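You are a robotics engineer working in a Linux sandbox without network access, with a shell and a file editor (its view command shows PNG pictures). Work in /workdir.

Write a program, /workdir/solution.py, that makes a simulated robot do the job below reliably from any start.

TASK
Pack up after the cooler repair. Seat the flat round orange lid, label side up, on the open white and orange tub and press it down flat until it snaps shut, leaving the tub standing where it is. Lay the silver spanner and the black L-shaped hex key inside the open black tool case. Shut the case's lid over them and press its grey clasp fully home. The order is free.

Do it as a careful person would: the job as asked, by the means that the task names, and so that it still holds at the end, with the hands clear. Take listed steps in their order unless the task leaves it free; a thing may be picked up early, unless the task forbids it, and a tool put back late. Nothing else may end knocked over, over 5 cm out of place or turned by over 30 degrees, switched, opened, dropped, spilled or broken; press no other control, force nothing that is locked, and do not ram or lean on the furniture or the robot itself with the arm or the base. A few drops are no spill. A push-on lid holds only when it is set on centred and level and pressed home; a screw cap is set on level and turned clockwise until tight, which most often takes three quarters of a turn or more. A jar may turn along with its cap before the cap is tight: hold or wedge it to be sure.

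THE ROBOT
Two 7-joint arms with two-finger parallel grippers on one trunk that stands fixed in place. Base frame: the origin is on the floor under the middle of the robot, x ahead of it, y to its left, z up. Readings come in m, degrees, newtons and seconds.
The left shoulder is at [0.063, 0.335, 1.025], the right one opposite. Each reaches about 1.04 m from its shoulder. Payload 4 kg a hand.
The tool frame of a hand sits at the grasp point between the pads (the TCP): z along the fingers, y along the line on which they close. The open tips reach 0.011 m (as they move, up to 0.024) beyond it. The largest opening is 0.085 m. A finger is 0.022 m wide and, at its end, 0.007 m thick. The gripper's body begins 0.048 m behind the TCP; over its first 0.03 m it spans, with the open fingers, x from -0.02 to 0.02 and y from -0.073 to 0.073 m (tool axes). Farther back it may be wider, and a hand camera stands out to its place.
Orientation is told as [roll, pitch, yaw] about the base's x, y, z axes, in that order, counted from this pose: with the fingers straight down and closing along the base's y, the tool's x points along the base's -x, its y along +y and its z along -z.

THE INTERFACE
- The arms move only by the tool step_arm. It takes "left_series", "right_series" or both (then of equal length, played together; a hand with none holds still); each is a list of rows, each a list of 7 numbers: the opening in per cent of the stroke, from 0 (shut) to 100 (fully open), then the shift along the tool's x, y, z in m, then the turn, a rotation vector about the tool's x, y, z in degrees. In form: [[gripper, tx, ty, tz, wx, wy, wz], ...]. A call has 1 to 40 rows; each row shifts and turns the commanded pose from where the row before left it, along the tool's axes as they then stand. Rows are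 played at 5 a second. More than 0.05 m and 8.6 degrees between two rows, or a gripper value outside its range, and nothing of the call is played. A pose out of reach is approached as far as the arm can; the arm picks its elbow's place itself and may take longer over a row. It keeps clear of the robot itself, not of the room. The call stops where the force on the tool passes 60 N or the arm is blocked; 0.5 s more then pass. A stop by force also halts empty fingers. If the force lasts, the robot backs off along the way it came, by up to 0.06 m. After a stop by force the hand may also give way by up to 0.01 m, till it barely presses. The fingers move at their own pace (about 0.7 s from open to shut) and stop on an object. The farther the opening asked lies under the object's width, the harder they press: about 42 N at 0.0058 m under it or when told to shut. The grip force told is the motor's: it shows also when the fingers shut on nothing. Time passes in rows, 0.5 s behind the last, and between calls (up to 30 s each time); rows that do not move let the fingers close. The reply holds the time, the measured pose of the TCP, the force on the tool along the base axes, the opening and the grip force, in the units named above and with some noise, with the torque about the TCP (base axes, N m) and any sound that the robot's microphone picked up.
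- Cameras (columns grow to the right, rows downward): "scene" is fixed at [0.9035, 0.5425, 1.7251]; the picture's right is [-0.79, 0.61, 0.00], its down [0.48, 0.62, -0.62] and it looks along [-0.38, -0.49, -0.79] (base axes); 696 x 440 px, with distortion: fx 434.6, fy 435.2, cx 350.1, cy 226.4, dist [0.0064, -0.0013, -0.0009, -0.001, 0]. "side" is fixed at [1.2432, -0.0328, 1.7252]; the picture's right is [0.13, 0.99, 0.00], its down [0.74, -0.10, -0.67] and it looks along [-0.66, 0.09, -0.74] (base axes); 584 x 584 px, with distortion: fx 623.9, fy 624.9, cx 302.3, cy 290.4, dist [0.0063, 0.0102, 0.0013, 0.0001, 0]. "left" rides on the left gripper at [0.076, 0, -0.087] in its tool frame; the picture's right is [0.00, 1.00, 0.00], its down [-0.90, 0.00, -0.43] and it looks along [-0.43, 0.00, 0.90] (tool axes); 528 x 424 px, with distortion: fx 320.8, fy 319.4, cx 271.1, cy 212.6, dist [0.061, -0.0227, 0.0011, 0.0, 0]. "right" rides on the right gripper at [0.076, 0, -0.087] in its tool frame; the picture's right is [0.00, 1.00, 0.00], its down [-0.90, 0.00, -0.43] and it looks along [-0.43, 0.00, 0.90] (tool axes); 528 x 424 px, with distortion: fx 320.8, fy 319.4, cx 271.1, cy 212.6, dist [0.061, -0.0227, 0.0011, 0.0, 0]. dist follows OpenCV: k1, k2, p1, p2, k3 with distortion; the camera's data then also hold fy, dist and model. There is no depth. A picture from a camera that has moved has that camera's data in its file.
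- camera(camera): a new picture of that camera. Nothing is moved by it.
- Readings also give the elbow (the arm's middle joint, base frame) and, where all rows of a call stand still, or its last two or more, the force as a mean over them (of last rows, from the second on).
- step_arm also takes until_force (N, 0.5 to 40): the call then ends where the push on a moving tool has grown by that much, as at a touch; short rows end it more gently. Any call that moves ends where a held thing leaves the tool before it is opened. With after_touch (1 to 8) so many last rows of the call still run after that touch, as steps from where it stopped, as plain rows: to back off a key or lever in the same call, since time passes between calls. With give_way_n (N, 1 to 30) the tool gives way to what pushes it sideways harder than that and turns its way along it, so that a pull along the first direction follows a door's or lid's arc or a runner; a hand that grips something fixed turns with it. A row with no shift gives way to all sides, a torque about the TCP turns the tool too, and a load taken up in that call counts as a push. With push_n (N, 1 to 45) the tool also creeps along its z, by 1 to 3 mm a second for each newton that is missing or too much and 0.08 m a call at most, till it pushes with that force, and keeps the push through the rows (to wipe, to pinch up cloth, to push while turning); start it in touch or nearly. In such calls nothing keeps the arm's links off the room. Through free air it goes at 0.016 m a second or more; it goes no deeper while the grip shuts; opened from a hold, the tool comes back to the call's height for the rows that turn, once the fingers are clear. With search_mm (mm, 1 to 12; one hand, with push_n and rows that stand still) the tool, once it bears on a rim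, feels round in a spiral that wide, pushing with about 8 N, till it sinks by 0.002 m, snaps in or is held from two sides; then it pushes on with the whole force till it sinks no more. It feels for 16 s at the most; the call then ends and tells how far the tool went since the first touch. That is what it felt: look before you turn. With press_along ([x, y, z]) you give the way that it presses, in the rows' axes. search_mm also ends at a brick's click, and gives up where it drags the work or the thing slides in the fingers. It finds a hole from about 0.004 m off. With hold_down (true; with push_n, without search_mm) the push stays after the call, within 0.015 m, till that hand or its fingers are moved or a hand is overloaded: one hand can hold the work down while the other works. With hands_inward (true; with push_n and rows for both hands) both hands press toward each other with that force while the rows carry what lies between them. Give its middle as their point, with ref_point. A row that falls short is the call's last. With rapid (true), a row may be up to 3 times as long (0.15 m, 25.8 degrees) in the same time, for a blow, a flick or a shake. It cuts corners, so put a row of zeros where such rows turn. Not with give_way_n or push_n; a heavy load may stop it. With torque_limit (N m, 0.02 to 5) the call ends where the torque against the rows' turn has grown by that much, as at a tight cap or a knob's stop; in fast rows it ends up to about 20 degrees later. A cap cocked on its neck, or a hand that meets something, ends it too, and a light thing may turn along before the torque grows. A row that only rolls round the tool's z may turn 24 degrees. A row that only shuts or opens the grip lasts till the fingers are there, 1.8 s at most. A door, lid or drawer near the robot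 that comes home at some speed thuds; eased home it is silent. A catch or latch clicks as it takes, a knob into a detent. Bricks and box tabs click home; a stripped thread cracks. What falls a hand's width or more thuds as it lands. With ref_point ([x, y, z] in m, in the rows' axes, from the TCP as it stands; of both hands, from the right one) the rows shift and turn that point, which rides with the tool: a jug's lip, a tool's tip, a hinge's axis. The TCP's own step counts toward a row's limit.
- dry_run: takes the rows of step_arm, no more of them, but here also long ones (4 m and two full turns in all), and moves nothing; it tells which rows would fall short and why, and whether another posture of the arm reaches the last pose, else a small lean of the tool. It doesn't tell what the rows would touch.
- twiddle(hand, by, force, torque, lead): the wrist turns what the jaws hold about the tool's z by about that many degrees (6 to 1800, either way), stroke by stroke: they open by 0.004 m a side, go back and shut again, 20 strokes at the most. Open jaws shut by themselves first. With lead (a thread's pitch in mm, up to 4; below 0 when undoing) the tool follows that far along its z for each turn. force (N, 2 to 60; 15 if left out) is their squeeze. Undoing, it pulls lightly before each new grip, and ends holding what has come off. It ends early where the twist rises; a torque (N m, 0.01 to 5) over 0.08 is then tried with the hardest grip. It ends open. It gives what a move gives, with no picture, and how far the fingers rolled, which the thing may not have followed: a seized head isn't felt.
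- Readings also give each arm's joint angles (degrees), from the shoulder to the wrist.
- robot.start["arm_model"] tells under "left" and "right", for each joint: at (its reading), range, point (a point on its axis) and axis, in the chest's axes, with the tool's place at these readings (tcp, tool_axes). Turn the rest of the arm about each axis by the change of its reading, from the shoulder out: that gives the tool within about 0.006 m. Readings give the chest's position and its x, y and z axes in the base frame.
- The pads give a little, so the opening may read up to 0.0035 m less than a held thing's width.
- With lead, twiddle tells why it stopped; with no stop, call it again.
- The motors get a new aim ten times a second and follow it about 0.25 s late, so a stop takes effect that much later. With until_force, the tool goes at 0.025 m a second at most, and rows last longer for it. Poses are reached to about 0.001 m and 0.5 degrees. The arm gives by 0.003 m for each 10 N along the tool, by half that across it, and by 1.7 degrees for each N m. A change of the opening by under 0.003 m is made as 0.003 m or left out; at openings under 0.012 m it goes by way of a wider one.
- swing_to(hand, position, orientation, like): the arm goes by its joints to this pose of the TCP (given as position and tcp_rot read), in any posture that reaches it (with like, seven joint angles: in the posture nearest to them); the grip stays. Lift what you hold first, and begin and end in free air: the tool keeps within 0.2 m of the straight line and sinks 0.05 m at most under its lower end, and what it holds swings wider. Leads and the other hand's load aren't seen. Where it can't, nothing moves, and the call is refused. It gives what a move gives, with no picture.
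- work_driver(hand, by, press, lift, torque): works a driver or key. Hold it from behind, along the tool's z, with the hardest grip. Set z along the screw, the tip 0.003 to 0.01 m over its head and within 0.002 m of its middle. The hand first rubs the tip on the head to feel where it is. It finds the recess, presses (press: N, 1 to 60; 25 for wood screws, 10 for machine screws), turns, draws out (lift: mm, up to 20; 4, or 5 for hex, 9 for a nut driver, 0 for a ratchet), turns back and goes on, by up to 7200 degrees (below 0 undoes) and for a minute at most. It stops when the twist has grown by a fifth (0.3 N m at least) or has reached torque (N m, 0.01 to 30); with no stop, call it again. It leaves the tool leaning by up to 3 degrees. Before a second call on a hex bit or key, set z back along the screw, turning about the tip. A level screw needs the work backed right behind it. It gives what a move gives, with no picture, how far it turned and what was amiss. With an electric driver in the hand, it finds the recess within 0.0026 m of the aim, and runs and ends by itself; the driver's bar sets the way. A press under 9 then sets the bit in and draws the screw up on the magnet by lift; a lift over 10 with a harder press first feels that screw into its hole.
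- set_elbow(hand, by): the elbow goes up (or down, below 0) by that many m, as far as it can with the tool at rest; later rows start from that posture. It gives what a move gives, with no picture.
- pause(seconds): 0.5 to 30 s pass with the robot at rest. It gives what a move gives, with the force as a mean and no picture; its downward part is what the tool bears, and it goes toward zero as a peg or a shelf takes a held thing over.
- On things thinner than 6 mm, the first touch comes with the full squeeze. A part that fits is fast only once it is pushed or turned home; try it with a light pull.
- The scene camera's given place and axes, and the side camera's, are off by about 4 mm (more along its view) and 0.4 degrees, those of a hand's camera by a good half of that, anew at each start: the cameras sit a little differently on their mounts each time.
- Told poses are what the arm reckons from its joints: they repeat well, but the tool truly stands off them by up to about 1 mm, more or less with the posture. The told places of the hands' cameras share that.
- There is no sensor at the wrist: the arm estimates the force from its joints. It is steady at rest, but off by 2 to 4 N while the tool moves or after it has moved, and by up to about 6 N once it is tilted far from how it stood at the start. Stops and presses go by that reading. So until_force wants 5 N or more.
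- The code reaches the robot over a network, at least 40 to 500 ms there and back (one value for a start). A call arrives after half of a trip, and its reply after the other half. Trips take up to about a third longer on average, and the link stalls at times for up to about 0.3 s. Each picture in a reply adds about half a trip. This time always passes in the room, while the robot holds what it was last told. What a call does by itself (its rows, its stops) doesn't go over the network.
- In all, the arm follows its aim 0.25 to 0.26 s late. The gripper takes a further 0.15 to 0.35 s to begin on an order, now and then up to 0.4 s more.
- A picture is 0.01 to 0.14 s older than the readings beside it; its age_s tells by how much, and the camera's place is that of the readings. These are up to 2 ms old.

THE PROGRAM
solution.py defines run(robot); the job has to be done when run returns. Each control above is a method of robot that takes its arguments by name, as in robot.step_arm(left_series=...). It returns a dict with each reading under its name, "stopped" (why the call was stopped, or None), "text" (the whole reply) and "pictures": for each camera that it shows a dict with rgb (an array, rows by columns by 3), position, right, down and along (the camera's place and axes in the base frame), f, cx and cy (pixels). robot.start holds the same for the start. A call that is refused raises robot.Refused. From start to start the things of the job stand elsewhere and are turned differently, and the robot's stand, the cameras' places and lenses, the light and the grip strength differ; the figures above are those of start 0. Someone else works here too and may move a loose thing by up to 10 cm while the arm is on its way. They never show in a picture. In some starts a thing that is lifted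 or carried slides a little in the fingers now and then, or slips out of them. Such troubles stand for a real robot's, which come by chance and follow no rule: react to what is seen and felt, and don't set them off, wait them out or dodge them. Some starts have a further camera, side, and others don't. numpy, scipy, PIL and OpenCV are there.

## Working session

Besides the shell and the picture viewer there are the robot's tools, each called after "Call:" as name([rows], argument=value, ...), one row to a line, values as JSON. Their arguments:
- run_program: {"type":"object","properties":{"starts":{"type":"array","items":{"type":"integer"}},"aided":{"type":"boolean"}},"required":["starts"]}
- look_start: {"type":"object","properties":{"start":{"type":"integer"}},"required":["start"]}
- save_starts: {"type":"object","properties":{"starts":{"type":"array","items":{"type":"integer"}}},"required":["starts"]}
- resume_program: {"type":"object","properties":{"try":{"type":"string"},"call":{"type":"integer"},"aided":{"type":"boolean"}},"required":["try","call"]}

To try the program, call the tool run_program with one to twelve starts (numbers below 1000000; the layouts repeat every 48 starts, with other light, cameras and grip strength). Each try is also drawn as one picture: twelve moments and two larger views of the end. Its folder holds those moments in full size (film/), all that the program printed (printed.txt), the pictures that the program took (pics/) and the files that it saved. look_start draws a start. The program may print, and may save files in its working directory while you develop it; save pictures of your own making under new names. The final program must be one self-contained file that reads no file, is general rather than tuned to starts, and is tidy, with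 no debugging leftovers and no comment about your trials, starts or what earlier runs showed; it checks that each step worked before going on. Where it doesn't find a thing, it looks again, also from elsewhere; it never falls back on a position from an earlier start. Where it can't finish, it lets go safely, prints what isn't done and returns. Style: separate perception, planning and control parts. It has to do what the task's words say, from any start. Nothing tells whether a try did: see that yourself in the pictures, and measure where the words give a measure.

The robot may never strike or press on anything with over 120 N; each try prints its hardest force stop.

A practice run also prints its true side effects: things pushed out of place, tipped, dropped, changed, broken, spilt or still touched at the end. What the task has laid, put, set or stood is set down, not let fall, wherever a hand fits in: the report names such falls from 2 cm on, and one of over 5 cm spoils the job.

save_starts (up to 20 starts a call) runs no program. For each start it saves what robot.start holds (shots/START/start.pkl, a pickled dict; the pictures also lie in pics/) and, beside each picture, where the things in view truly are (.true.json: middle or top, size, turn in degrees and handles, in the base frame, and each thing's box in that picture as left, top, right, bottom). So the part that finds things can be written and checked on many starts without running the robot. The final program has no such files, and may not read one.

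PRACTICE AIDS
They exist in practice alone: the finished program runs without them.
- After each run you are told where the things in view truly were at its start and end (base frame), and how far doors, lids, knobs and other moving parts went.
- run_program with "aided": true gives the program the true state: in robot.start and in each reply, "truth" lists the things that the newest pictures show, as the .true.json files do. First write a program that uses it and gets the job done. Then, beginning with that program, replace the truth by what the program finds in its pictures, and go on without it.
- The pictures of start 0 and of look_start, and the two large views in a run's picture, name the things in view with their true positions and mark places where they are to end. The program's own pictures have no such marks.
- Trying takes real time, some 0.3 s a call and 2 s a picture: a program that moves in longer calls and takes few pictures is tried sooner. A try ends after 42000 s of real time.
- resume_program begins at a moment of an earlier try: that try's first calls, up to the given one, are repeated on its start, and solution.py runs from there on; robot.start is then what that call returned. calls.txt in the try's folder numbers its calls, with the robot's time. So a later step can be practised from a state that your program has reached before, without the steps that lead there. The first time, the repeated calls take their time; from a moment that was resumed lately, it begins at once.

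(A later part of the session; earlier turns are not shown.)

Call:
run_program(starts=[0,1,8,19], aided=true)

```text
start 0: the program ran to its end; ended at 850 s after 366 calls; force stops 0; side effects: tool case was pushed out of place; picture: runs/021_start0/film.png
truly, at the start (base frame, m): hand cleaner tub middle [0.891, 0.255, 0.925], turned 29.0 degrees; spanner middle [0.73, -0.285, 0.883], turned 25.0 degrees; tool case top [0.646, 0.104, 0.884], turned -73.0 degrees; hex key middle [0.575, -0.242, 0.882], turned -22.0 degrees; tool case lid middle [0.615, 0.206, 1.01], turned to 92.1 degrees (shut 0.0, open 105.0); tool case clasp middle [0.68, -0.009, 0.889], turned to 75.0 degrees (shut 0.0, open 75.0); lid middle [0.57, 0.32, 0.885], turned -90.0 degrees
truly, at the end (base frame, m): hand cleaner tub middle [0.891, 0.255, 0.925], turned 29.0 degrees; spanner middle [0.609, 0.27, 0.887], turned 28.0 degrees; tool case top [0.599, 0.301, 0.884], turned -69.0 degrees; hex key middle [0.564, 0.312, 0.886], turned 29.0 degrees; tool case lid middle [0.599, 0.3, 0.91], turned to -0.0 degrees (shut 0.0, open 105.0); tool case clasp middle [0.639, 0.195, 0.903], turned to 16.5 degrees (shut 0.0, open 75.0)
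truly, parts that move: tool case lid turns from 0 (shut) to 105 (open) degrees: 92.1 at the start, -0 to 92.3 on the way, -0 at the end; tool case clasp turns from 0 (shut) to 75 (open) degrees: 75 at the start, 7.7 to 75 on the way, 16.5 at the end; cooler latch turns from 0 (shut) to 90 (open) degrees: -0 at the start, -0 to -0 on the way, -0 at the end; cooler lid turns from 0 (shut) to 100 (open) degrees: -0 at the start, -0 to -0 on the way, -0 at the end; plain end carrying handle turns from 0 (shut) to 168 (open) degrees: -0 at the start, -0 to -0 on the way, -0 at the end
in case: spanner [-0.    -0.004  0.   ]
in case: hex key [0.001 0.003 0.   ]
clasp force 45
setback: the clasp did not click
clasp force 45
setback: the clasp did not click
setback: the clasp is not in the fingers
setback: the clasp is not in the fingers
setback: no way to reach the clasp
setback: no way to reach the clasp
setback: no way to reach the clasp
setback: no way to watch the lid
setback: no way to watch the lid
setback: no way to watch the lid
setback: no way to watch the lid
setback: no way to slide the lid
setback: no way to slide the lid
setback: no way to slide the lid
setback: no way to slide the lid
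not done: the case is not shut and clasped; the lid is not snapped onto the tub

start 1: the program ran to its end; ended at 926 s after 475 calls; force stops 0; side effects: none; picture: runs/021_start1/film.png
truly, at the start (base frame, m): hand cleaner tub middle [0.67, 0.438, 0.925], turned -98.0 degrees; spanner middle [0.742, -0.505, 0.883], turned 101.0 degrees; tool case top [0.834, 0.069, 0.884], turned -111.0 degrees; hex key middle [0.567, -0.313, 0.882], turned 97.0 degrees; tool case lid middle [0.872, 0.168, 1.01], turned to 92.1 degrees (shut 0.0, open 105.0); tool case clasp middle [0.792, -0.041, 0.889], turned to 75.0 degrees (shut 0.0, open 75.0)
truly, at the end (base frame, m): hand cleaner tub middle [0.67, 0.438, 0.925], turned -98.0 degrees; tool case top [0.847, 0.062, 0.884], turned -112.0 degrees; tool case lid middle [0.847, 0.062, 0.91], turned to -0.0 degrees (shut 0.0, open 105.0); tool case clasp middle [0.803, -0.047, 0.889], turned to 75.0 degrees (shut 0.0, open 75.0); lid middle [0.67, 0.438, 0.969], turned -91.0 degrees
truly, parts that move: tool case lid turns from 0 (shut) to 105 (open) degrees: 92.1 at the start, -0 to 105 on the way, -0 at the end; tool case clasp turns from 0 (shut) to 75 (open) degrees: 75 at the start, 75 to 75 on the way, 75 at the end; cooler latch turns from 0 (shut) to 90 (open) degrees: -0 at the start, -0 to -0 on the way, -0 at the end; cooler lid turns from 0 (shut) to 100 (open) degrees: -0 at the start, -0 to -0 on the way, -0 at the end; plain end carrying handle turns from 0 (shut) to 168 (open) degrees: -0 at the start, -0 to -0 on the way, -0 at the end
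setback: the spanner is not in the fingers
in case: spanner [-0.003 -0.001  0.   ]
in case: hex key [-0.  0.  0.]
setback: the case is not where it was
setback: the case is not where it was
setback: the case is not where it was
setback: the case is not where it was
setback: no way to watch the lid
setback: no way to watch the lid
setback: a swing of the right arm was refused: it found no way there; nothing moved
lid off [0.     0.0002 0.005 ]
setback: the tub is not seen
setback: the tub is not seen
setback: the tub is not seen
setback: the tub is not seen
not done: the case is not shut and clasped; the lid is not snapped onto the tub

start 8: the program ran to its end; ended at 768 s after 453 calls; force stops 0; side effects: none; picture: runs/021_start8/film.png
truly, at the start (base frame, m): hand cleaner tub middle [0.563, 0.48, 0.925], turned 58.0 degrees; spanner middle [0.462, -0.335, 0.883], turned -64.0 degrees; tool case top [0.735, 0.1, 0.884], turned 1.0 degrees; hex key middle [0.579, -0.336, 0.882], turned -60.0 degrees; tool case lid middle [0.629, 0.099, 1.01], turned to 92.1 degrees (shut 0.0, open 105.0); tool case clasp middle [0.853, 0.101, 0.889], turned to 75.0 degrees (shut 0.0, open 75.0); lid middle [0.52, 0.27, 0.885], turned -90.0 degrees
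truly, at the end (base frame, m): hand cleaner tub middle [0.565, 0.481, 0.925], turned 58.0 degrees; tool case top [0.721, 0.085, 0.884], turned 3.0 degrees; tool case lid middle [0.722, 0.085, 0.91], turned to -0.0 degrees (shut 0.0, open 105.0); tool case clasp middle [0.831, 0.09, 0.905], turned to 0.0 degrees (shut 0.0, open 75.0); lid middle [0.565, 0.481, 0.969], turned -99.0 degrees
truly, parts that move: tool case lid turns from 0 (shut) to 105 (open) degrees: 92.1 at the start, -0 to 92.2 on the way, -0 at the end; tool case clasp turns from 0 (shut) to 75 (open) degrees: 75 at the start, -0 to 75 on the way, 0 at the end; cooler latch turns from 0 (shut) to 90 (open) degrees: -0 at the start, -0 to -0 on the way, -0 at the end; plain end carrying handle turns from 0 (shut) to 168 (open) degrees: -0 at the start, -0 to -0 on the way, -0 at the end
setback: the spanner is not in the fingers
in case: spanner [ 0.004 -0.001  0.   ]
setback: no way to lay the hex key down
in case: hex key [-0.001  0.002  0.   ]
setback: the case is not where it was
setback: the case is not where it was
clasp force 20
setback: no way to watch the lid
setback: no way to watch the lid
setback: no way to watch the lid
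setback: no way to watch the lid
setback: no way to watch the lid
lid off [0.0019 0.0011 0.005 ]
setback: the tub is not seen
setback: the tub is not seen
not done: the lid is not snapped onto the tub

start 19: the program ran to its end; ended at 508 s after 303 calls; force stops 0; side effects: none; picture: runs/021_start19/film.png
truly, at the start (base frame, m): hand cleaner tub middle [0.723, 0.349, 0.925], turned -86.0 degrees; spanner middle [0.664, -0.383, 0.883], turned 29.0 degrees; tool case top [0.555, 0.047, 0.884], turned 141.0 degrees; hex key middle [0.783, -0.32, 0.882], turned 86.0 degrees; tool case lid middle [0.638, -0.02, 1.01], turned to 92.1 degrees (shut 0.0, open 105.0); tool case clasp middle [0.463, 0.121, 0.889], turned to 75.0 degrees (shut 0.0, open 75.0); tool case middle [0.564, 0.063, 0.893], turned 141.0 degrees
truly, at the end (base frame, m): hand cleaner tub middle [0.723, 0.349, 0.925], turned -86.0 degrees; tool case top [0.566, 0.048, 0.884], turned 143.0 degrees; tool case lid middle [0.566, 0.048, 0.91], turned to -0.0 degrees (shut 0.0, open 105.0); tool case clasp middle [0.479, 0.115, 0.905], turned to 0.0 degrees (shut 0.0, open 75.0)
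truly, parts that move: tool case lid turns from 0 (shut) to 105 (open) degrees: 92.1 at the start, -0 to 105 on the way, -0 at the end; tool case clasp turns from 0 (shut) to 75 (open) degrees: 75 at the start, -0 to 75 on the way, 0 at the end; cooler latch turns from 0 (shut) to 90 (open) degrees: -0 at the start, -0 to -0 on the way, -0 at the end; cooler lid turns from 0 (shut) to 100 (open) degrees: -0 at the start, -0 to -0 on the way, -0 at the end; plain end carrying handle turns from 0 (shut) to 168 (open) degrees: -0 at the start, -0 to -0 on the way, -0 at the end
in case: spanner [ 0.    -0.002  0.   ]
in case: hex key [ 0.004 -0.001  0.   ]
clasp force 26
lid off [0.0009 0.0009 0.005 ]
setback: the tub is not seen
setback: the lid is not where it was
setback: the tub is not seen
setback: the lid is not where it was
setback: the tub is not seen
setback: the lid is not where it was
setback: the tub is not seen
not done: the lid is not snapped onto the tub
```

```bash
cd /workdir && ls && wc -l src/*.py dev/*.py && cat src/p0_head.py src/p1_things.py
```

```text
dev
last.sh
mk.sh
mont.py
pics
runs
shots
solution.py
src
start0
summ.py
tmp
   132 src/p0_head.py
   185 src/p1_things.py
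   440 src/p2_perception.py
   719 src/p3_planning.py
   585 src/p4_control.py
    34 src/p5_job.py
   115 dev/base.py
    33 dev/diag.py
    36 dev/e1.py
    23 dev/e2.py
    27 dev/e3.py
    29 dev/e4.py
    23 dev/e5.py
    24 dev/e6.py
    27 dev/e7.py
    12 dev/e8.py
    22 dev/j1.py
    17 dev/j2.py
    11 dev/j3.py
    24 dev/lay.py
    34 dev/lib.py
    16 dev/t_cal.py
    18 dev/t_cool.py
    18 dev/t_crop.py
    11 dev/t_feat.py
    10 dev/t_fp.py
    26 dev/t_hand.py
    19 dev/t_plan.py
    21 dev/t_survey.py
    18 dev/t_tri.py
    43 dev/trace.py
  2752 total
"""Pack up after the cooler repair.

The spanner and the hex key are laid in the tool case, the case is eased shut and
its clasp pressed home, and the orange lid is seated on the tub and snapped on.

Parts: geometry, the things' shapes, perception, planning, control, the job.
Lengths are in metres in the base frame, angles in degrees unless they are joints'.
"""
import contextlib
import copy
import heapq
import itertools
import re
from collections import namedtuple

import cv2
import numpy as np
from scipy import ndimage
from scipy.spatial.distance import cdist
from scipy.spatial.transform import Rotation

# ================================================================ geometry

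UP = np.array([0.0, 0.0, 1.0])
FINGERS_DOWN = np.diag([-1.0, 1.0, -1.0])
HANDS = ("left", "right")

Pose = namedtuple("Pose", "p R")    # place, and axes as columns


def other_hand(hand):
    return "right" if hand == "left" else "left"


def unit(v):
    return np.asarray(v, float) / np.linalg.norm(v)


def cos(angle):
    return np.cos(np.radians(angle))


def sin(angle):
    return np.sin(np.radians(angle))


def heading(yaw):
    """The level direction at this yaw."""
    return np.stack([cos(yaw), sin(yaw), np.zeros_like(yaw, float)], -1)


def yaw_of(v):
    return np.degrees(np.arctan2(v[1], v[0]))


def wrapped(angle, period=360):
    return (angle + period / 2) % period - period / 2


def turn(axis, angle):
    return Rotation.from_rotvec(np.radians(angle) * unit(axis)).as_matrix()


def yawed(yaw):
    c, s = cos(yaw), sin(yaw)
    return np.array([[c, -s, 0.0], [s, c, 0.0], [0.0, 0.0, 1.0]])


def turn_between(R, Q):
    """The rotation vector, in R's own axes, that takes R to Q."""
    return Rotation.from_matrix(R.T @ Q).as_rotvec(degrees=True)


def tool_axes(z, x):
    """Axes with the fingers along z and the camera's side as near to x as can be."""
    z = unit(z)
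    x = unit(x - z * (x @ z))
    return np.column_stack([x, np.cross(z, x), z])


def leaning(lean, yaw):
    """The fingers' direction, tipped from straight down toward this yaw."""
    return sin(lean) * heading(yaw) - cos(lean) * UP


def shifted(pose, by):
    return Pose(pose.p + by, pose.R)


def level_gap(a, b):
    return float(np.hypot(a[0] - b[0], a[1] - b[1]))


def between(a, b, step, step_turn):
    """Poses along the straight way from a to b, without a itself."""
    spin = turn_between(a.R, b.R)
    n = int(max(np.linalg.norm(b.p - a.p) / step, np.linalg.norm(spin) / step_turn)) + 1
    parts = np.arange(1, n + 1) / n
    turns = Rotation.from_rotvec(np.outer(parts, spin), degrees=True).as_matrix()
    return [Pose(a.p + t * (b.p - a.p), a.R @ Q) for t, Q in zip(parts, turns)]


def traced(poses, step=0.03, step_turn=12):
    """The way through these poses in small steps."""
    return poses[:1] + [x for a, b in zip(poses, poses[1:]) for x in between(a, b, step, step_turn)]


class Block:
    """A box, whose upright edges may be rounded out by a radius: with no width, a cylinder."""

    def __init__(self, centre, half, axes=np.eye(3), radius=0.0, margin=0.005):
        self.centre, self.half, self.axes = np.asarray(centre, float), np.asarray(half, float), axes
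        self.radius, self.margin = radius, margin

    @classmethod
    def spanning(cls, origin, axes, low, high, **more):
        low, high = np.array(low), np.array(high)
        return cls(origin + axes @ (low + high) / 2, (high - low) / 2, axes, **more)

    def distance(self, points):
        out = np.abs((points - self.centre) @ self.axes) - self.half
        side = np.hypot(np.maximum(out[..., 0], 0), np.maximum(out[..., 1], 0)) - self.radius
        return np.hypot(np.maximum(side, 0), np.maximum(out[..., 2], 0))

    def corners(self, grow=0.0):
        signs = np.array(list(itertools.product((-1, 1), repeat=3)))
        points = signs * (self.half + grow)
        if self.radius:
            points = (points[:, None] + self.radius * heading(np.arange(0, 360, 30))).reshape(-1, 3)
        return self.centre + points @ self.axes.T


# ================================================================ the things' shapes

BENCH = 0.880               # height of the bench top
LID_RADIUS = 0.059
LID_HEIGHT = 0.0095
LABEL_RADIUS = 0.0415
TUB_RADIUS = 0.055
TUB_HEIGHT = 0.089
LID_ON_TUB = 0.094          # height of the lid's top while it lies loose on the tub


def on_bench(x, y, height=0.0):
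    return np.array([x, y, BENCH + height])


def upright_cylinder(foot, radius, height, margin=0.005):
    return Block(foot + UP * height / 2, (0, 0, height / 2), radius=radius, margin=margin)


class Placed:
    """Something that stands on the bench, with its own level axes."""

    def __init__(self, x, y, yaw):
        self.origin, self.yaw, self.axes = on_bench(x, y), yaw, yawed(yaw)

    def at(self, *local):
        return self.origin + np.array(local, float).squeeze() @ self.axes.T

    def box(self, low, high, **more):
        return Block.spanning(self.origin, self.axes, low, high, **more)

    def moved_from(self, before):
        """How far it has moved, with a turn counted at a tenth of a metre from its middle."""
        return level_gap(self.origin, before.origin) + 0.1 * np.radians(abs(wrapped(self.yaw - before.yaw)))


class Bench(Placed):
    """The bench, from its front left corner; its x leads inward from the front edge."""

    def depth(self, points):
        return (points - self.origin) @ self.axes[:, 0]

    def holds(self, points):
        local = (points - self.origin) @ self.axes
        return (local[..., 0] > 0) & (local[..., 1] < 0)

    def blocks(self):
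        return {"bench": self.box((0, -2.2, -0.3), (1.2, 0, 0), margin=0.002),
                "chair": self.box((0.15, 0.02, -0.5), (1.2, 0.6, 0.12), margin=0.01)}


class Cooler(Placed):
    HALF = np.array([0.162, 0.275])
    RED_HEIGHT, HEIGHT = 0.19, 0.315

    def red_part(self):
        return self.box((*-self.HALF, 0), (*self.HALF, self.RED_HEIGHT))

    def blocks(self):
        wide, long = self.HALF
        return {"cooler": self.box((-wide, -long, 0), (wide, long, self.HEIGHT), margin=0.018),
                "cooler handles": self.box((-0.085, -long - 0.035, 0), (0.085, long + 0.035, 0.1), margin=0.01),
                "cooler latch": self.box((-wide - 0.025, -0.06, 0), (wide + 0.025, 0.06, 0.08), margin=0.01)}


class Case(Placed):
    """The tool case, from the middle of its floor; its x leads from the hinge to the clasp."""
    HALF = np.array([0.098, 0.129])
    INNER = np.array([0.09, 0.12])
    FLOOR, WALL, TOP = 0.004, 0.026, 0.035
    HINGE = np.array([-0.101, 0.0, 0.028])
    CLASP = np.array([0.1035, 0.0, 0.012])
    FLAP_LENGTH, FLAP_WIDTH = 0.030, 0.028
    LID_LENGTH = 0.2
    STAYS_OPEN = (85, 106)      # between these angles; from less the lid falls shut

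    def __init__(self, x, y, yaw, opening):
        super().__init__(x, y, yaw)
        self.opening = opening

    def lid_axes(self, opening):
        c, s = cos(opening), sin(opening)
        return self.axes @ np.array([[c, 0, -s], [0, 1, 0], [s, 0, c]])

    def tray(self):
        return self.box((*-self.HALF, 0), (*self.HALF, self.WALL), margin=0.002)

    def lid(self, opening=None):
        axes = self.lid_axes(self.opening if opening is None else opening)
        return Block.spanning(self.at(self.HINGE), axes, (0.002, -self.HALF[1], -0.002),
                              (self.LID_LENGTH, self.HALF[1], 0.007), margin=0.004)

    def shell(self):
        return [self.tray(), self.lid()]

    def floor(self):
        return self.box((*-self.INNER, self.FLOOR), (*self.INNER, self.FLOOR))

    def flap(self):
        """The clasp, as it sticks out when it is open."""
        half = self.FLAP_WIDTH / 2
        return self.box((self.HALF[0], -half, 0.006), (self.CLASP[0] + self.FLAP_LENGTH, half, 0.016), margin=0.002)

    def handle(self):
        return self.box((-0.055, -self.HALF[1] - 0.037, 0), (0.055, -self.HALF[1], 0.02), margin=0.002)

    def blocks(self):
        return {"case": self.tray(), "case lid": self.lid(), "case handle": self.handle(), "clasp": self.flap()}

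    def room_inside(self, points):
        """How far these points lie inside the walls, at the least."""
        return (self.INNER - np.abs((points - self.origin) @ self.axes)[..., :2]).min((-1, -2))


class Tool(Placed):
    """A flat tool, from the place where it is gripped; its x runs along the shaft."""

    def __init__(self, kind, x, y, yaw, mirrored=False, level=0.0):
        super().__init__(x, y, yaw)
        self.kind, self.mirrored = kind, mirrored
        self.level = level      # of what it lies on, over the bench

    def outline(self):
        """Points along the tool's middle line."""
        return self.at(self.kind.spine * (1, -1 if self.mirrored else 1, 0))

    def put(self, origin, spin):
        return Tool(self.kind, *origin[:2], self.yaw + spin, self.mirrored, self.level)

    def riding(self, before, after):
        """Where it lies once the thing that it lies in has moved."""
        return self.put(after.at((self.origin - before.origin) @ before.axes), after.yaw - before.yaw)


class ToolKind:
    """A tool's shape: straight bars (from, to, width), and free ends (place, direction)."""

    def __init__(self, name, bars, ends, grip_width, thickness):
        self.name, self.grip_width, self.thickness = name, grip_width, thickness
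        self.bars, self.ends = bars, ends
        self.spine = np.vstack([np.linspace((*a, 0), (*b, 0), 8) for a, b, _ in bars])


SPANNER = ToolKind("spanner", [((-0.072, 0), (0.072, 0), 0.012)],
                   [((-0.074, 0), 180), ((0.074, 0), 0)], grip_width=0.011, thickness=0.007)
HEX_KEY = ToolKind("hex key", [((-0.054, 0), (0.036, 0), 0.005), ((0.038, 0.006), (0.038, 0.031), 0.005)],
                   [((-0.055, 0), 180), ((0.038, 0.033), 90)], grip_width=0.005, thickness=0.005)
TOOLS = (SPANNER, HEX_KEY)


class Scene:
    """What is known of the bench and the things on it. Of lid and tub: the middle of the top.

    tools holds those that lie on the bench, stowed those that lie in the case, by their kind.
    """

    def __init__(self):
        self.bench = self.cooler = self.case = self.tub = self.lid = None
        self.tools, self.stowed, self.clutter = {}, {}, []
        self.case_in_sight = False
        self.case_drawn = np.zeros(3)   # how far the robot has drawn the case from its place

    def lid_is_on_tub(self):
        return self.lid is not None and self.lid[2] > BENCH + TUB_HEIGHT

    def move_case(self, case):
        self.stowed = {kind: tool.riding(self.case, case) for kind, tool in self.stowed.items()}
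        self.case = case

    def blocks(self):
        blocks = {f"clutter {i}": block for i, block in enumerate(self.clutter)}
        for thing in (self.bench, self.cooler, self.case):
            blocks.update(thing.blocks() if thing else {})
        if self.tub is not None:
            blocks["tub"] = upright_cylinder(on_bench(*self.tub[:2]), TUB_RADIUS, TUB_HEIGHT)
        if self.lid is not None:
            blocks["lid"] = upright_cylinder(self.lid - UP * LID_HEIGHT, LID_RADIUS, LID_HEIGHT, 0.002)
        return blocks

    def standing(self, but=()):
        """The things on the bench, which hide it from a camera."""
        return [block for name, block in self.blocks().items()
                if not name.startswith(("bench", "chair", "clutter", *but))]
```

```bash
cd /workdir && cat src/p2_perception.py
```

```text
# ================================================================ perception

class View:
    """One picture with its camera, and the colour measures that the finders work on.

    The measures are relative to the bench's wood in the same picture, which takes out
    the exposure. Pixels that the robot itself covers are NaN.
    """
    THIN = 3    # masks and silhouettes are worked out on every third pixel

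    def __init__(self, picture, robot_balls):
        self.eye = np.array(picture["position"], float)
        axes = np.column_stack([picture["right"], picture["down"], picture["along"]])
        self.axes = Rotation.from_matrix(axes).as_matrix()
        self.K = np.array([[picture["f"], 0, picture["cx"]],
                           [0, picture.get("fy", picture["f"]), picture["cy"]], [0, 0, 1.0]])
        self.dist = np.array(picture.get("dist", [0] * 5), float)
        rgb = cv2.GaussianBlur(np.asarray(picture["rgb"], np.float32), (0, 0), 0.7)
        self.shape = rgb.shape[:2]
        rows, columns = np.mgrid[:self.shape[0]:self.THIN, :self.shape[1]:self.THIN]
        self.rays = self.rays_through(np.stack([columns, rows], -1))
        rgb[self.full_size(self.covered_by(robot_balls))] = np.nan
        r, g, b = np.moveaxis(rgb, -1, 0)
        wood = (r - b > 0.3 * r + 8) & (r < 2.1 * g)
        wood_warm, wood_red = 80.0, 150.0
        if wood.mean() > 0.02:
            wood_warm, wood_red = np.percentile((r - b)[wood], 60), np.percentile(r[wood], 60)
        self.warm = (r - b) / wood_warm     # near 0 on black, grey and white, glare or not
        self.bright = r / wood_red
        self.pale = b / wood_red
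        self.crimson = (r - 2 * g) / wood_red

    def rays_through(self, pixels):
        flat = cv2.undistortPoints(pixels.reshape(-1, 1, 2).astype(float), self.K, self.dist)[:, 0]
        rays = np.column_stack([flat, np.ones(len(flat))]) @ self.axes.T
        return (rays / np.linalg.norm(rays, axis=1, keepdims=True)).reshape(*pixels.shape[:-1], 3)

    def covered_by(self, balls):
        to = balls[:, :3] - self.eye
        far = np.linalg.norm(to, axis=1)
        radius = balls[:, 3] + 0.004
        seen = (to @ self.axes[:, 2] > radius) & (far > 1.5 * radius)
        to, far, radius = to[seen], far[seen], radius[seen]
        return (self.rays @ to.T > np.sqrt(far ** 2 - radius ** 2)).any(-1)

    def thinned(self, image):
        return image[::self.THIN, ::self.THIN]

    def full_size(self, mask):
        return np.kron(mask, np.ones((self.THIN, self.THIN), bool))[:self.shape[0], :self.shape[1]]

    def pixels(self, points):
        local = (points - self.eye) @ self.axes
        depth = np.maximum(local[..., 2], 0.01)
        x, y = local[..., 0] / depth, local[..., 1] / depth
        r2 = np.minimum(x * x + y * y, 2.0)
        k1, k2, p1, p2, k3 = self.dist
        gain = 1 + r2 * (k1 + r2 * (k2 + r2 * k3))
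        u = x * gain + 2 * p1 * x * y + p2 * (r2 + 2 * x * x)
        v = y * gain + p1 * (r2 + 2 * y * y) + 2 * p2 * x * y
        return np.stack([self.K[0, 0] * u + self.K[0, 2], self.K[1, 1] * v + self.K[1, 2]], -1)

    def sample(self, image, points):
        """The image's values where these points show."""
        uv = self.pixels(points)
        return ndimage.map_coordinates(image, [uv[..., 1], uv[..., 0]], order=1, cval=np.nan)

    def pixel_size(self, point):
        return np.linalg.norm(point - self.eye) / self.K[0, 0]

    def ground(self, height=0.0):
        """Where the thinned pixels' rays meet the level at this height over the bench."""
        far = (BENCH + height - self.eye[2]) / np.minimum(self.rays[..., 2], -0.05)
        return self.eye + far[..., None] * self.rays

    def silhouette(self, blocks, grow=0.0):
        """The thinned pixels that these blocks cover."""
        mask = np.zeros(self.rays.shape[:2], np.uint8)
        for block in blocks:
            uv = np.clip(self.pixels(block.corners(grow)) / self.THIN, -2000, 2000)
            cv2.fillConvexPoly(mask, cv2.convexHull(np.round(uv * 8).astype(np.int32)), 1, shift=3)
        return mask.view(bool)

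    def without(self, image, blocks, grow=0.004):
        """The image with these blocks blanked out."""
        return np.where(self.full_size(self.silhouette(blocks, grow)), np.nan, image)


def climb(score, start, steps, halvings=3):
    """The parameters near start at which score is highest, and that score."""
    best, value = np.array(start, float), score(np.array(start, float))
    single = [sign * step for step in np.diag(steps) if step.any() for sign in (1, -1)]
    double = [a + b for a, b in itertools.combinations(single, 2) if (a + b).any()]
    for scale in 0.5 ** np.arange(halvings + 1):
        for _ in range(15):
            before = value
            for moves in (single, double):
                for move in moves if value <= before else ():
                    tried = score(best + scale * move)
                    if tried > value:
                        best, value = best + scale * move, tried
            if value <= before:
                break
    return best, value


def agreement(contrast, full):
    """From -1 to 1, how well a contrast bears a shape out; 0 where nothing is seen."""
    return np.tanh(np.nan_to_num(contrast) / full)


def work_area(height, step, around=None, reach=0.16):
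    """A level grid of points over the part of the bench that the arms reach, or round a place."""
    low, high = ((0.2, -0.9), (1.06, 0.72)) if around is None else (around[:2] - reach, around[:2] + reach)
    x, y = np.meshgrid(np.arange(low[0], high[0], step), np.arange(low[1], high[1], step), indexing="ij")
    return np.stack([x, y, np.full_like(x, BENCH + height)], -1)


def peaks(scores, count, apart):
    """Indices of the highest local maxima of a map."""
    tops = np.argwhere(scores == ndimage.maximum_filter(scores, apart))
    return [tuple(i) for i in tops[np.argsort(-scores[tuple(tops.T)])[:count]]]


# ---------------------------------------------------------------- bench and cooler

def find_border(views, origin, inward, span, offsets, tilts):
    """The straight border of the wood: its offset from origin along inward, its tilt, its quality."""
    along = np.arange(*span, 0.01)[:, None]

    def score(offset, tilt):
        normal = yawed(tilt) @ inward
        line = origin + offset * inward + along * np.cross(UP, normal)
        total = 0.0
        for view in views:
            gap = 2 * view.pixel_size(origin + offset * inward) * normal
            wood, floor, far = view.sample(view.warm, np.stack([line + gap, line - gap, line - 8 * gap]))
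            total += np.sum(agreement(wood - np.fmax(floor, far), 0.3))
        return total / len(along)

    start = max(itertools.product(offsets, tilts), key=lambda x: score(*x))
    (offset, tilt), quality = climb(lambda x: score(*x), start, (0.002, 0.5))
    return offset, tilt, quality


def find_bench(views):
    x, yaw, quality = find_border(views, on_bench(0, 0), heading(0), (-0.6, 0.6),
                                  np.arange(0.15, 0.7, 0.004), range(-6, 7, 2))
    if quality < 0.25:
        return None
    front = Placed(x, 0, yaw)
    end, _, quality = find_border(views, front.origin, -front.axes[:, 1], (0.02, 0.5),
                                  np.arange(-0.9, -0.3, 0.004), [0])
    return Bench(*front.at(0, -end if quality > 0.25 else 0.9, 0)[:2], yaw)


def find_bench_edge(view, bench, near):
    """The bench, with its front edge measured anew beside a place."""
    inward = bench.axes[:, 0]
    foot = on_bench(*(near - bench.depth(near) * inward)[:2])
    offset, _, quality = find_border([view], foot, inward, (-0.15, 0.15), np.arange(-0.016, 0.017, 0.001), [0])
    return Bench(*bench.at(offset, 0, 0)[:2], bench.yaw) if quality > 0.2 else bench


def fit_silhouette(views, evidence, shape, starts, steps):
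    """The parameters for which shape's blocks cover the most evidence in all views."""
    def score(x):
        blocks = shape(x)
        return sum(weights[view.silhouette(blocks)].sum() for view, weights in zip(views, evidence))

    likely = sorted(starts, key=score, reverse=True)[:6]
    return max((climb(score, x, steps) for x in likely), key=lambda fit: fit[1])


def find_cooler(views, bench):
    evidence, red_points = [], []
    for view in views:
        coloured = np.clip(2 * view.thinned(view.warm) - 0.6, 0, 1)
        weights = np.nan_to_num(coloured * np.clip(view.thinned(view.crimson) / 0.12, -1, 1))
        weights *= bench.holds(view.ground())
        evidence.append(weights)
        red_points.append(view.ground(0.05)[weights > 0.6])
    red_points = np.vstack(red_points)
    if len(red_points) < 100:
        return None
    x, y, _ = np.median(red_points, axis=0)
    starts = itertools.product(x + np.arange(-0.06, 0.25, 0.06), y + np.arange(-0.24, 0.25, 0.06),
                               range(-90, 90, 15))
    pose, _ = fit_silhouette(views, evidence, lambda p: [Cooler(*p).red_part()], starts, (0.03, 0.03, 6))
    return Cooler(*pose)


# ---------------------------------------------------------------- tool case

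def case_evidence(view, bench):
    """For each thinned pixel: 1 if it is black as the case is, -1 if it is wood."""
    black = np.clip((0.42 - view.thinned(view.warm)) / 0.15, -1, 1)
    too_pale = np.clip((view.thinned(view.pale) - 0.75) / 0.1, 0, 1)
    black = np.where(black > 0, black * (1 - too_pale) * bench.holds(view.ground()), black)
    return np.nan_to_num(black)


def case_outline(view, case):
    """Points on the case's outline as this view sees it, and the outward direction at each."""
    points, outward = [], []
    shut = case.opening < 10
    for axis, sign in itertools.product((0, 1), (1, -1)):
        normal, along = sign * case.axes[:, axis], case.axes[:, 1 - axis]
        middle = case.origin + Case.HALF[axis] * normal
        if (view.eye - middle) @ normal < 0:
            middle = middle + UP * ((Case.TOP if shut else Case.WALL) - 0.001)
        else:
            middle = middle + UP * 0.004
        spots = np.linspace(-1, 1, 16) * (Case.HALF[1 - axis] - 0.016)
        points += [middle + s * along for s in spots]
        outward += [normal] * len(spots)
    return np.array(points), np.array(outward)


def outline_agreement(view, points, outward, gap):
    """How well the picture shows something cold and dark inside these points, and wood outside."""
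    inside, outside = view.sample(view.warm + view.bright, np.stack([points - gap * outward, points + gap * outward]))
    return agreement(outside - inside, 0.8)


def find_case(views, bench, others, last=None, lid_known=False):
    """The case and how its lid stands. It is sought near its last place, if there is one."""
    evidence = []
    for view in views:
        weights = case_evidence(view, bench)
        evidence.append(np.where(view.silhouette(others), np.minimum(weights, 0), weights))
    if last is None:
        dark = np.vstack([view.ground(0.03)[ndimage.binary_erosion(weights > 0.5, iterations=4)]
                          for view, weights in zip(views, evidence)])
        if len(dark) < 50:
            return None
        centre, yaws = np.median(dark, axis=0), range(0, 360, 20)
    else:
        centre, yaws = last.origin, last.yaw + np.array([-25, 0, 25])

    def fit(opening, free):
        def case_at(p):
            return Case(*p[:3], np.clip(p[3], *Case.STAYS_OPEN) if free else opening)

        shifts = np.arange(-0.1, 0.11, 0.05)
        starts = itertools.product(centre[0] + shifts, centre[1] + shifts, yaws, [opening])
        pose, value = fit_silhouette(views, evidence, lambda p: case_at(p).shell(), starts, (0.02, 0.02, 8, 6 * free))
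        return case_at(pose), value

    if lid_known:
        case, value = fit(last.opening, False)
    else:
        was_shut = last is not None and last.opening == 0
        case, value = max(fit(95, True), fit(0, False),
                          key=lambda found: found[1] * (1.08 if (found[0].opening == 0) == was_shut else 1))
    covered = sum(np.abs(weights[view.silhouette(case.shell())]).sum() for view, weights in zip(views, evidence))
    return fit_case_outline(views, case) if covered > 300 and value > 0.8 * covered else None


def fit_case_outline(views, case):
    pose = (*case.origin[:2], case.yaw)
    for pixels in (4, 1.5):
        def score(p):
            tried = Case(*p, case.opening)
            return sum(outline_agreement(view, *case_outline(view, tried), pixels * view.pixel_size(case.origin)).sum()
                       for view in views)

        pose, _ = climb(score, pose, (0.002, 0.002, 0.8))
    return Case(*pose, case.opening)


# ---------------------------------------------------------------- round things

RING = heading(np.arange(0, 360, 10))


def label_agreement(view, centres):
    """How well the picture shows the lid's white label, with orange round it, at these centres."""
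    gap = 1.5 * view.pixel_size(centres.reshape(-1, 3).mean(0))
    rings = centres[..., None, :] + RING * np.array([LABEL_RADIUS - gap, LABEL_RADIUS + gap]).reshape(
        2, *[1] * (centres.ndim + 1))
    inside, outside = view.sample(view.pale - 0.5 * view.warm, rings)
    return agreement(inside - outside, 0.5).mean(-1)


def rim_agreement(view, centres):
    """How well the picture shows the tub's white rim, against the wood or against the paste."""
    gap = 1.3 * view.pixel_size(centres.reshape(-1, 3).mean(0))
    radii = np.array([TUB_RADIUS - gap, TUB_RADIUS + gap, TUB_RADIUS - 0.002 + gap, TUB_RADIUS - 0.002 - gap])
    rim, wood, wall, paste = view.sample(view.pale, centres[..., None, :] + RING * radii.reshape(
        4, *[1] * (centres.ndim + 1)))
    facing = RING @ unit(view.eye - centres.reshape(-1, 3).mean(0)) > 0.25
    return agreement(np.where(facing, wall - paste, rim - wood), 0.25).mean(-1)


def find_circle(view, agree, height, accept, around=None):
    """The best place at this height for a round thing that accept bears out, and its quality."""
    grid = work_area(height, 0.004, around)
    rough = np.nan_to_num(view.sample(view.pale, grid), nan=0.4)
    edges = np.hypot(*np.gradient(rough))
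    found = []
    for radius in (LABEL_RADIUS, TUB_RADIUS):
        ring = np.zeros((35, 35), np.float32)
        cv2.circle(ring, (17, 17), int(round(radius / 0.004)), 1)
        votes = cv2.filter2D(np.minimum(edges, 0.1).astype(np.float32), -1, ring)
        for index in peaks(votes, 6, 7):
            place, quality = climb(lambda p: agree(view, on_bench(*p, height)), grid[index][:2], (0.003, 0.003), 4)
            if accept(on_bench(*place, height)):
                found.append((quality, tuple(place)))
    quality, place = max(found, default=(0.0, (0, 0)))
    return on_bench(*place, height), quality


def disc_mean(view, image, centre, radii):
    values = view.sample(image, centre + RING * np.reshape(radii, (-1, 1, 1)))
    return np.nanmean(values) if np.isfinite(values).mean() > 0.4 else np.nan


def best_sighting(sightings, least):
    thing, quality = max(sightings, key=lambda sighting: sighting[1])
    return thing if quality > least else None


def find_lid(views, height=LID_HEIGHT, around=None):
    """The middle of the orange lid's top, which is taken to be this high over the bench."""
    def sighting(view):
        def accept(centre):
            return (disc_mean(view, view.pale, centre, [0.02, 0.03]) > 0.7
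                    and disc_mean(view, view.warm, centre, [0.02, 0.03]) < 0.6
                    and disc_mean(view, view.warm, centre, [0.047, 0.052]) > 0.55)

        return find_circle(view, label_agreement, height, accept, around)

    return best_sighting(map(sighting, views), 0.45)


def find_tub(views, around=None):
    """The middle of the open tub's rim."""
    def sighting(view):
        def accept(centre):
            return (disc_mean(view, view.warm, centre, [0.015, 0.025, 0.035]) > 0.5
                    and disc_mean(view, view.bright, centre, [0.015, 0.03, 0.045]) > 0.95)

        return find_circle(view, rim_agreement, TUB_HEIGHT, accept, around)

    return best_sighting(map(sighting, views), 0.45)


def find_clutter(views, bench, known):
    """Other grey things that stand on the bench, as low cylinders."""
    step, height = 0.005, 0.03
    grid = work_area(height, step)
    warmth = np.array([view.sample(view.without(view.warm, known, 0.015), grid) for view in views])
    grey = (np.nan_to_num(warmth).max(0) < 0.42) & np.isfinite(warmth).any(0) & bench.holds(grid - (0.03, -0.03, 0))
    labels, count = ndimage.label(ndimage.binary_opening(grey, np.ones((9, 9))))
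    blocks = []
    for index in range(1, count + 1):
        (x, y), radius = cv2.minEnclosingCircle(grid[labels == index][:, :2].astype(np.float32))
        blocks.append(upright_cylinder(on_bench(x, y), radius + step, 0.05))
    return blocks


# ---------------------------------------------------------------- tools

def tool_probes(kind):
    """Triples of points (on the tool, and off it on two sides) in its own axes, with their weights."""
    triples, weights = [], []
    for a, b, width in kind.bars:
        a, b = np.array([*a, 0]), np.array([*b, 0])
        across = (width / 2 + 0.0045) * np.cross(UP, unit(b - a))
        if kind is SPANNER:
            a, b = 0.72 * a, 0.72 * b
        spots = np.linspace(a, b, int(np.linalg.norm(b - a) / 0.007) + 2)
        triples += [(p, p + across, p - across) for p in spots]
        weights += [np.sqrt(np.linalg.norm(b - a)) / len(spots)] * len(spots)
    for place, yaw in kind.ends:
        end, out = np.array([*place, 0]), heading(yaw)
        depths = (0.019, 0.023) if kind is SPANNER else (0.003, 0.008)
        for inside, outside in zip(depths, (0.004, 0.012)):
            triples.append((end - inside * out, end + outside * out, end + outside * out))
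            weights.append(0.035)
    return np.array(triples), np.array(weights) / sum(weights)


def tool_contrast(view, kind, in_case):
    """An image in which this kind of tool is darker than what it lies on."""
    if in_case:
        return np.log(view.bright + 0.05) * (-1.0 if kind is SPANNER else 2.0)
    warm = np.log(np.maximum(view.warm, 0) + 0.3)
    if kind is SPANNER:
        return warm - 0.7 * np.log(view.pale + 0.1)
    return warm + np.log(view.bright + 0.1)


def find_tool(views, kind, scene, around=None, in_case=False):
    """The tool, lying on the open bench or on the floor of the case."""
    level = Case.FLOOR if in_case else 0.0
    step, height = 0.002, level + kind.thickness / 2
    triples, weights = tool_probes(kind)
    grid = work_area(height, step, around)
    sides = (1,) if kind is SPANNER else (1, -1)

    def quality(values, full):
        return agreement(np.minimum(values[..., 1], values[..., 2]) - values[..., 0], full) @ weights

    def sighting(view):
        if in_case:
            image = view.without(tool_contrast(view, kind, True), [scene.case.lid()])
            image[~view.full_size(view.silhouette([scene.case.floor()]))] = np.nan
        else:
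            image = view.without(tool_contrast(view, kind, False), scene.standing())
            image[~view.full_size(scene.bench.holds(view.ground()))] = np.nan
        top = view.sample(image, grid)
        if np.isnan(top).all():
            return None, 0.0
        filled = np.nan_to_num(top, nan=np.nanmedian(top))
        groove = ndimage.grey_closing(filled, size=11) - filled
        groove[np.isnan(top) | (filled > ndimage.minimum_filter(filled, 3) + 0.1)] = 0
        spots = np.argwhere(groove > max(0.15, np.partition(groove.ravel(), -1500)[-1500]))
        if not len(spots):
            return None, 0.0
        rough = []
        for side, yaw in itertools.product(sides, range(0, 360 if len(sides) > 1 else 180, 4)):
            offsets = np.round((triples * (1, side, 0)) @ yawed(yaw).T / step).astype(int)
            rows = np.clip(spots[:, 0, None, None] + offsets[..., 0], 0, top.shape[0] - 1)
            columns = np.clip(spots[:, 1, None, None] + offsets[..., 1], 0, top.shape[1] - 1)
            scores = quality(top[rows, columns], 0.25)
            rough.append((scores.max(), side, yaw, tuple(spots[scores.argmax()])))
        fits = []
        for _, side, yaw, spot in sorted(rough, reverse=True)[:4]:
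            def seen(p):
                return view.sample(image, on_bench(p[0], p[1], height) + (triples * (1, side, 0)) @ yawed(p[2]).T)

            pose, _ = climb(lambda p: quality(seen(p), 1.0), (*grid[spot][:2], yaw), (0.002, 0.002, 2))
            fits.append((Tool(kind, *pose, side < 0, level), quality(seen(pose), 0.25)))
        return max(fits, key=lambda fit: fit[1])

    return best_sighting(map(sighting, views), 0.65)
```

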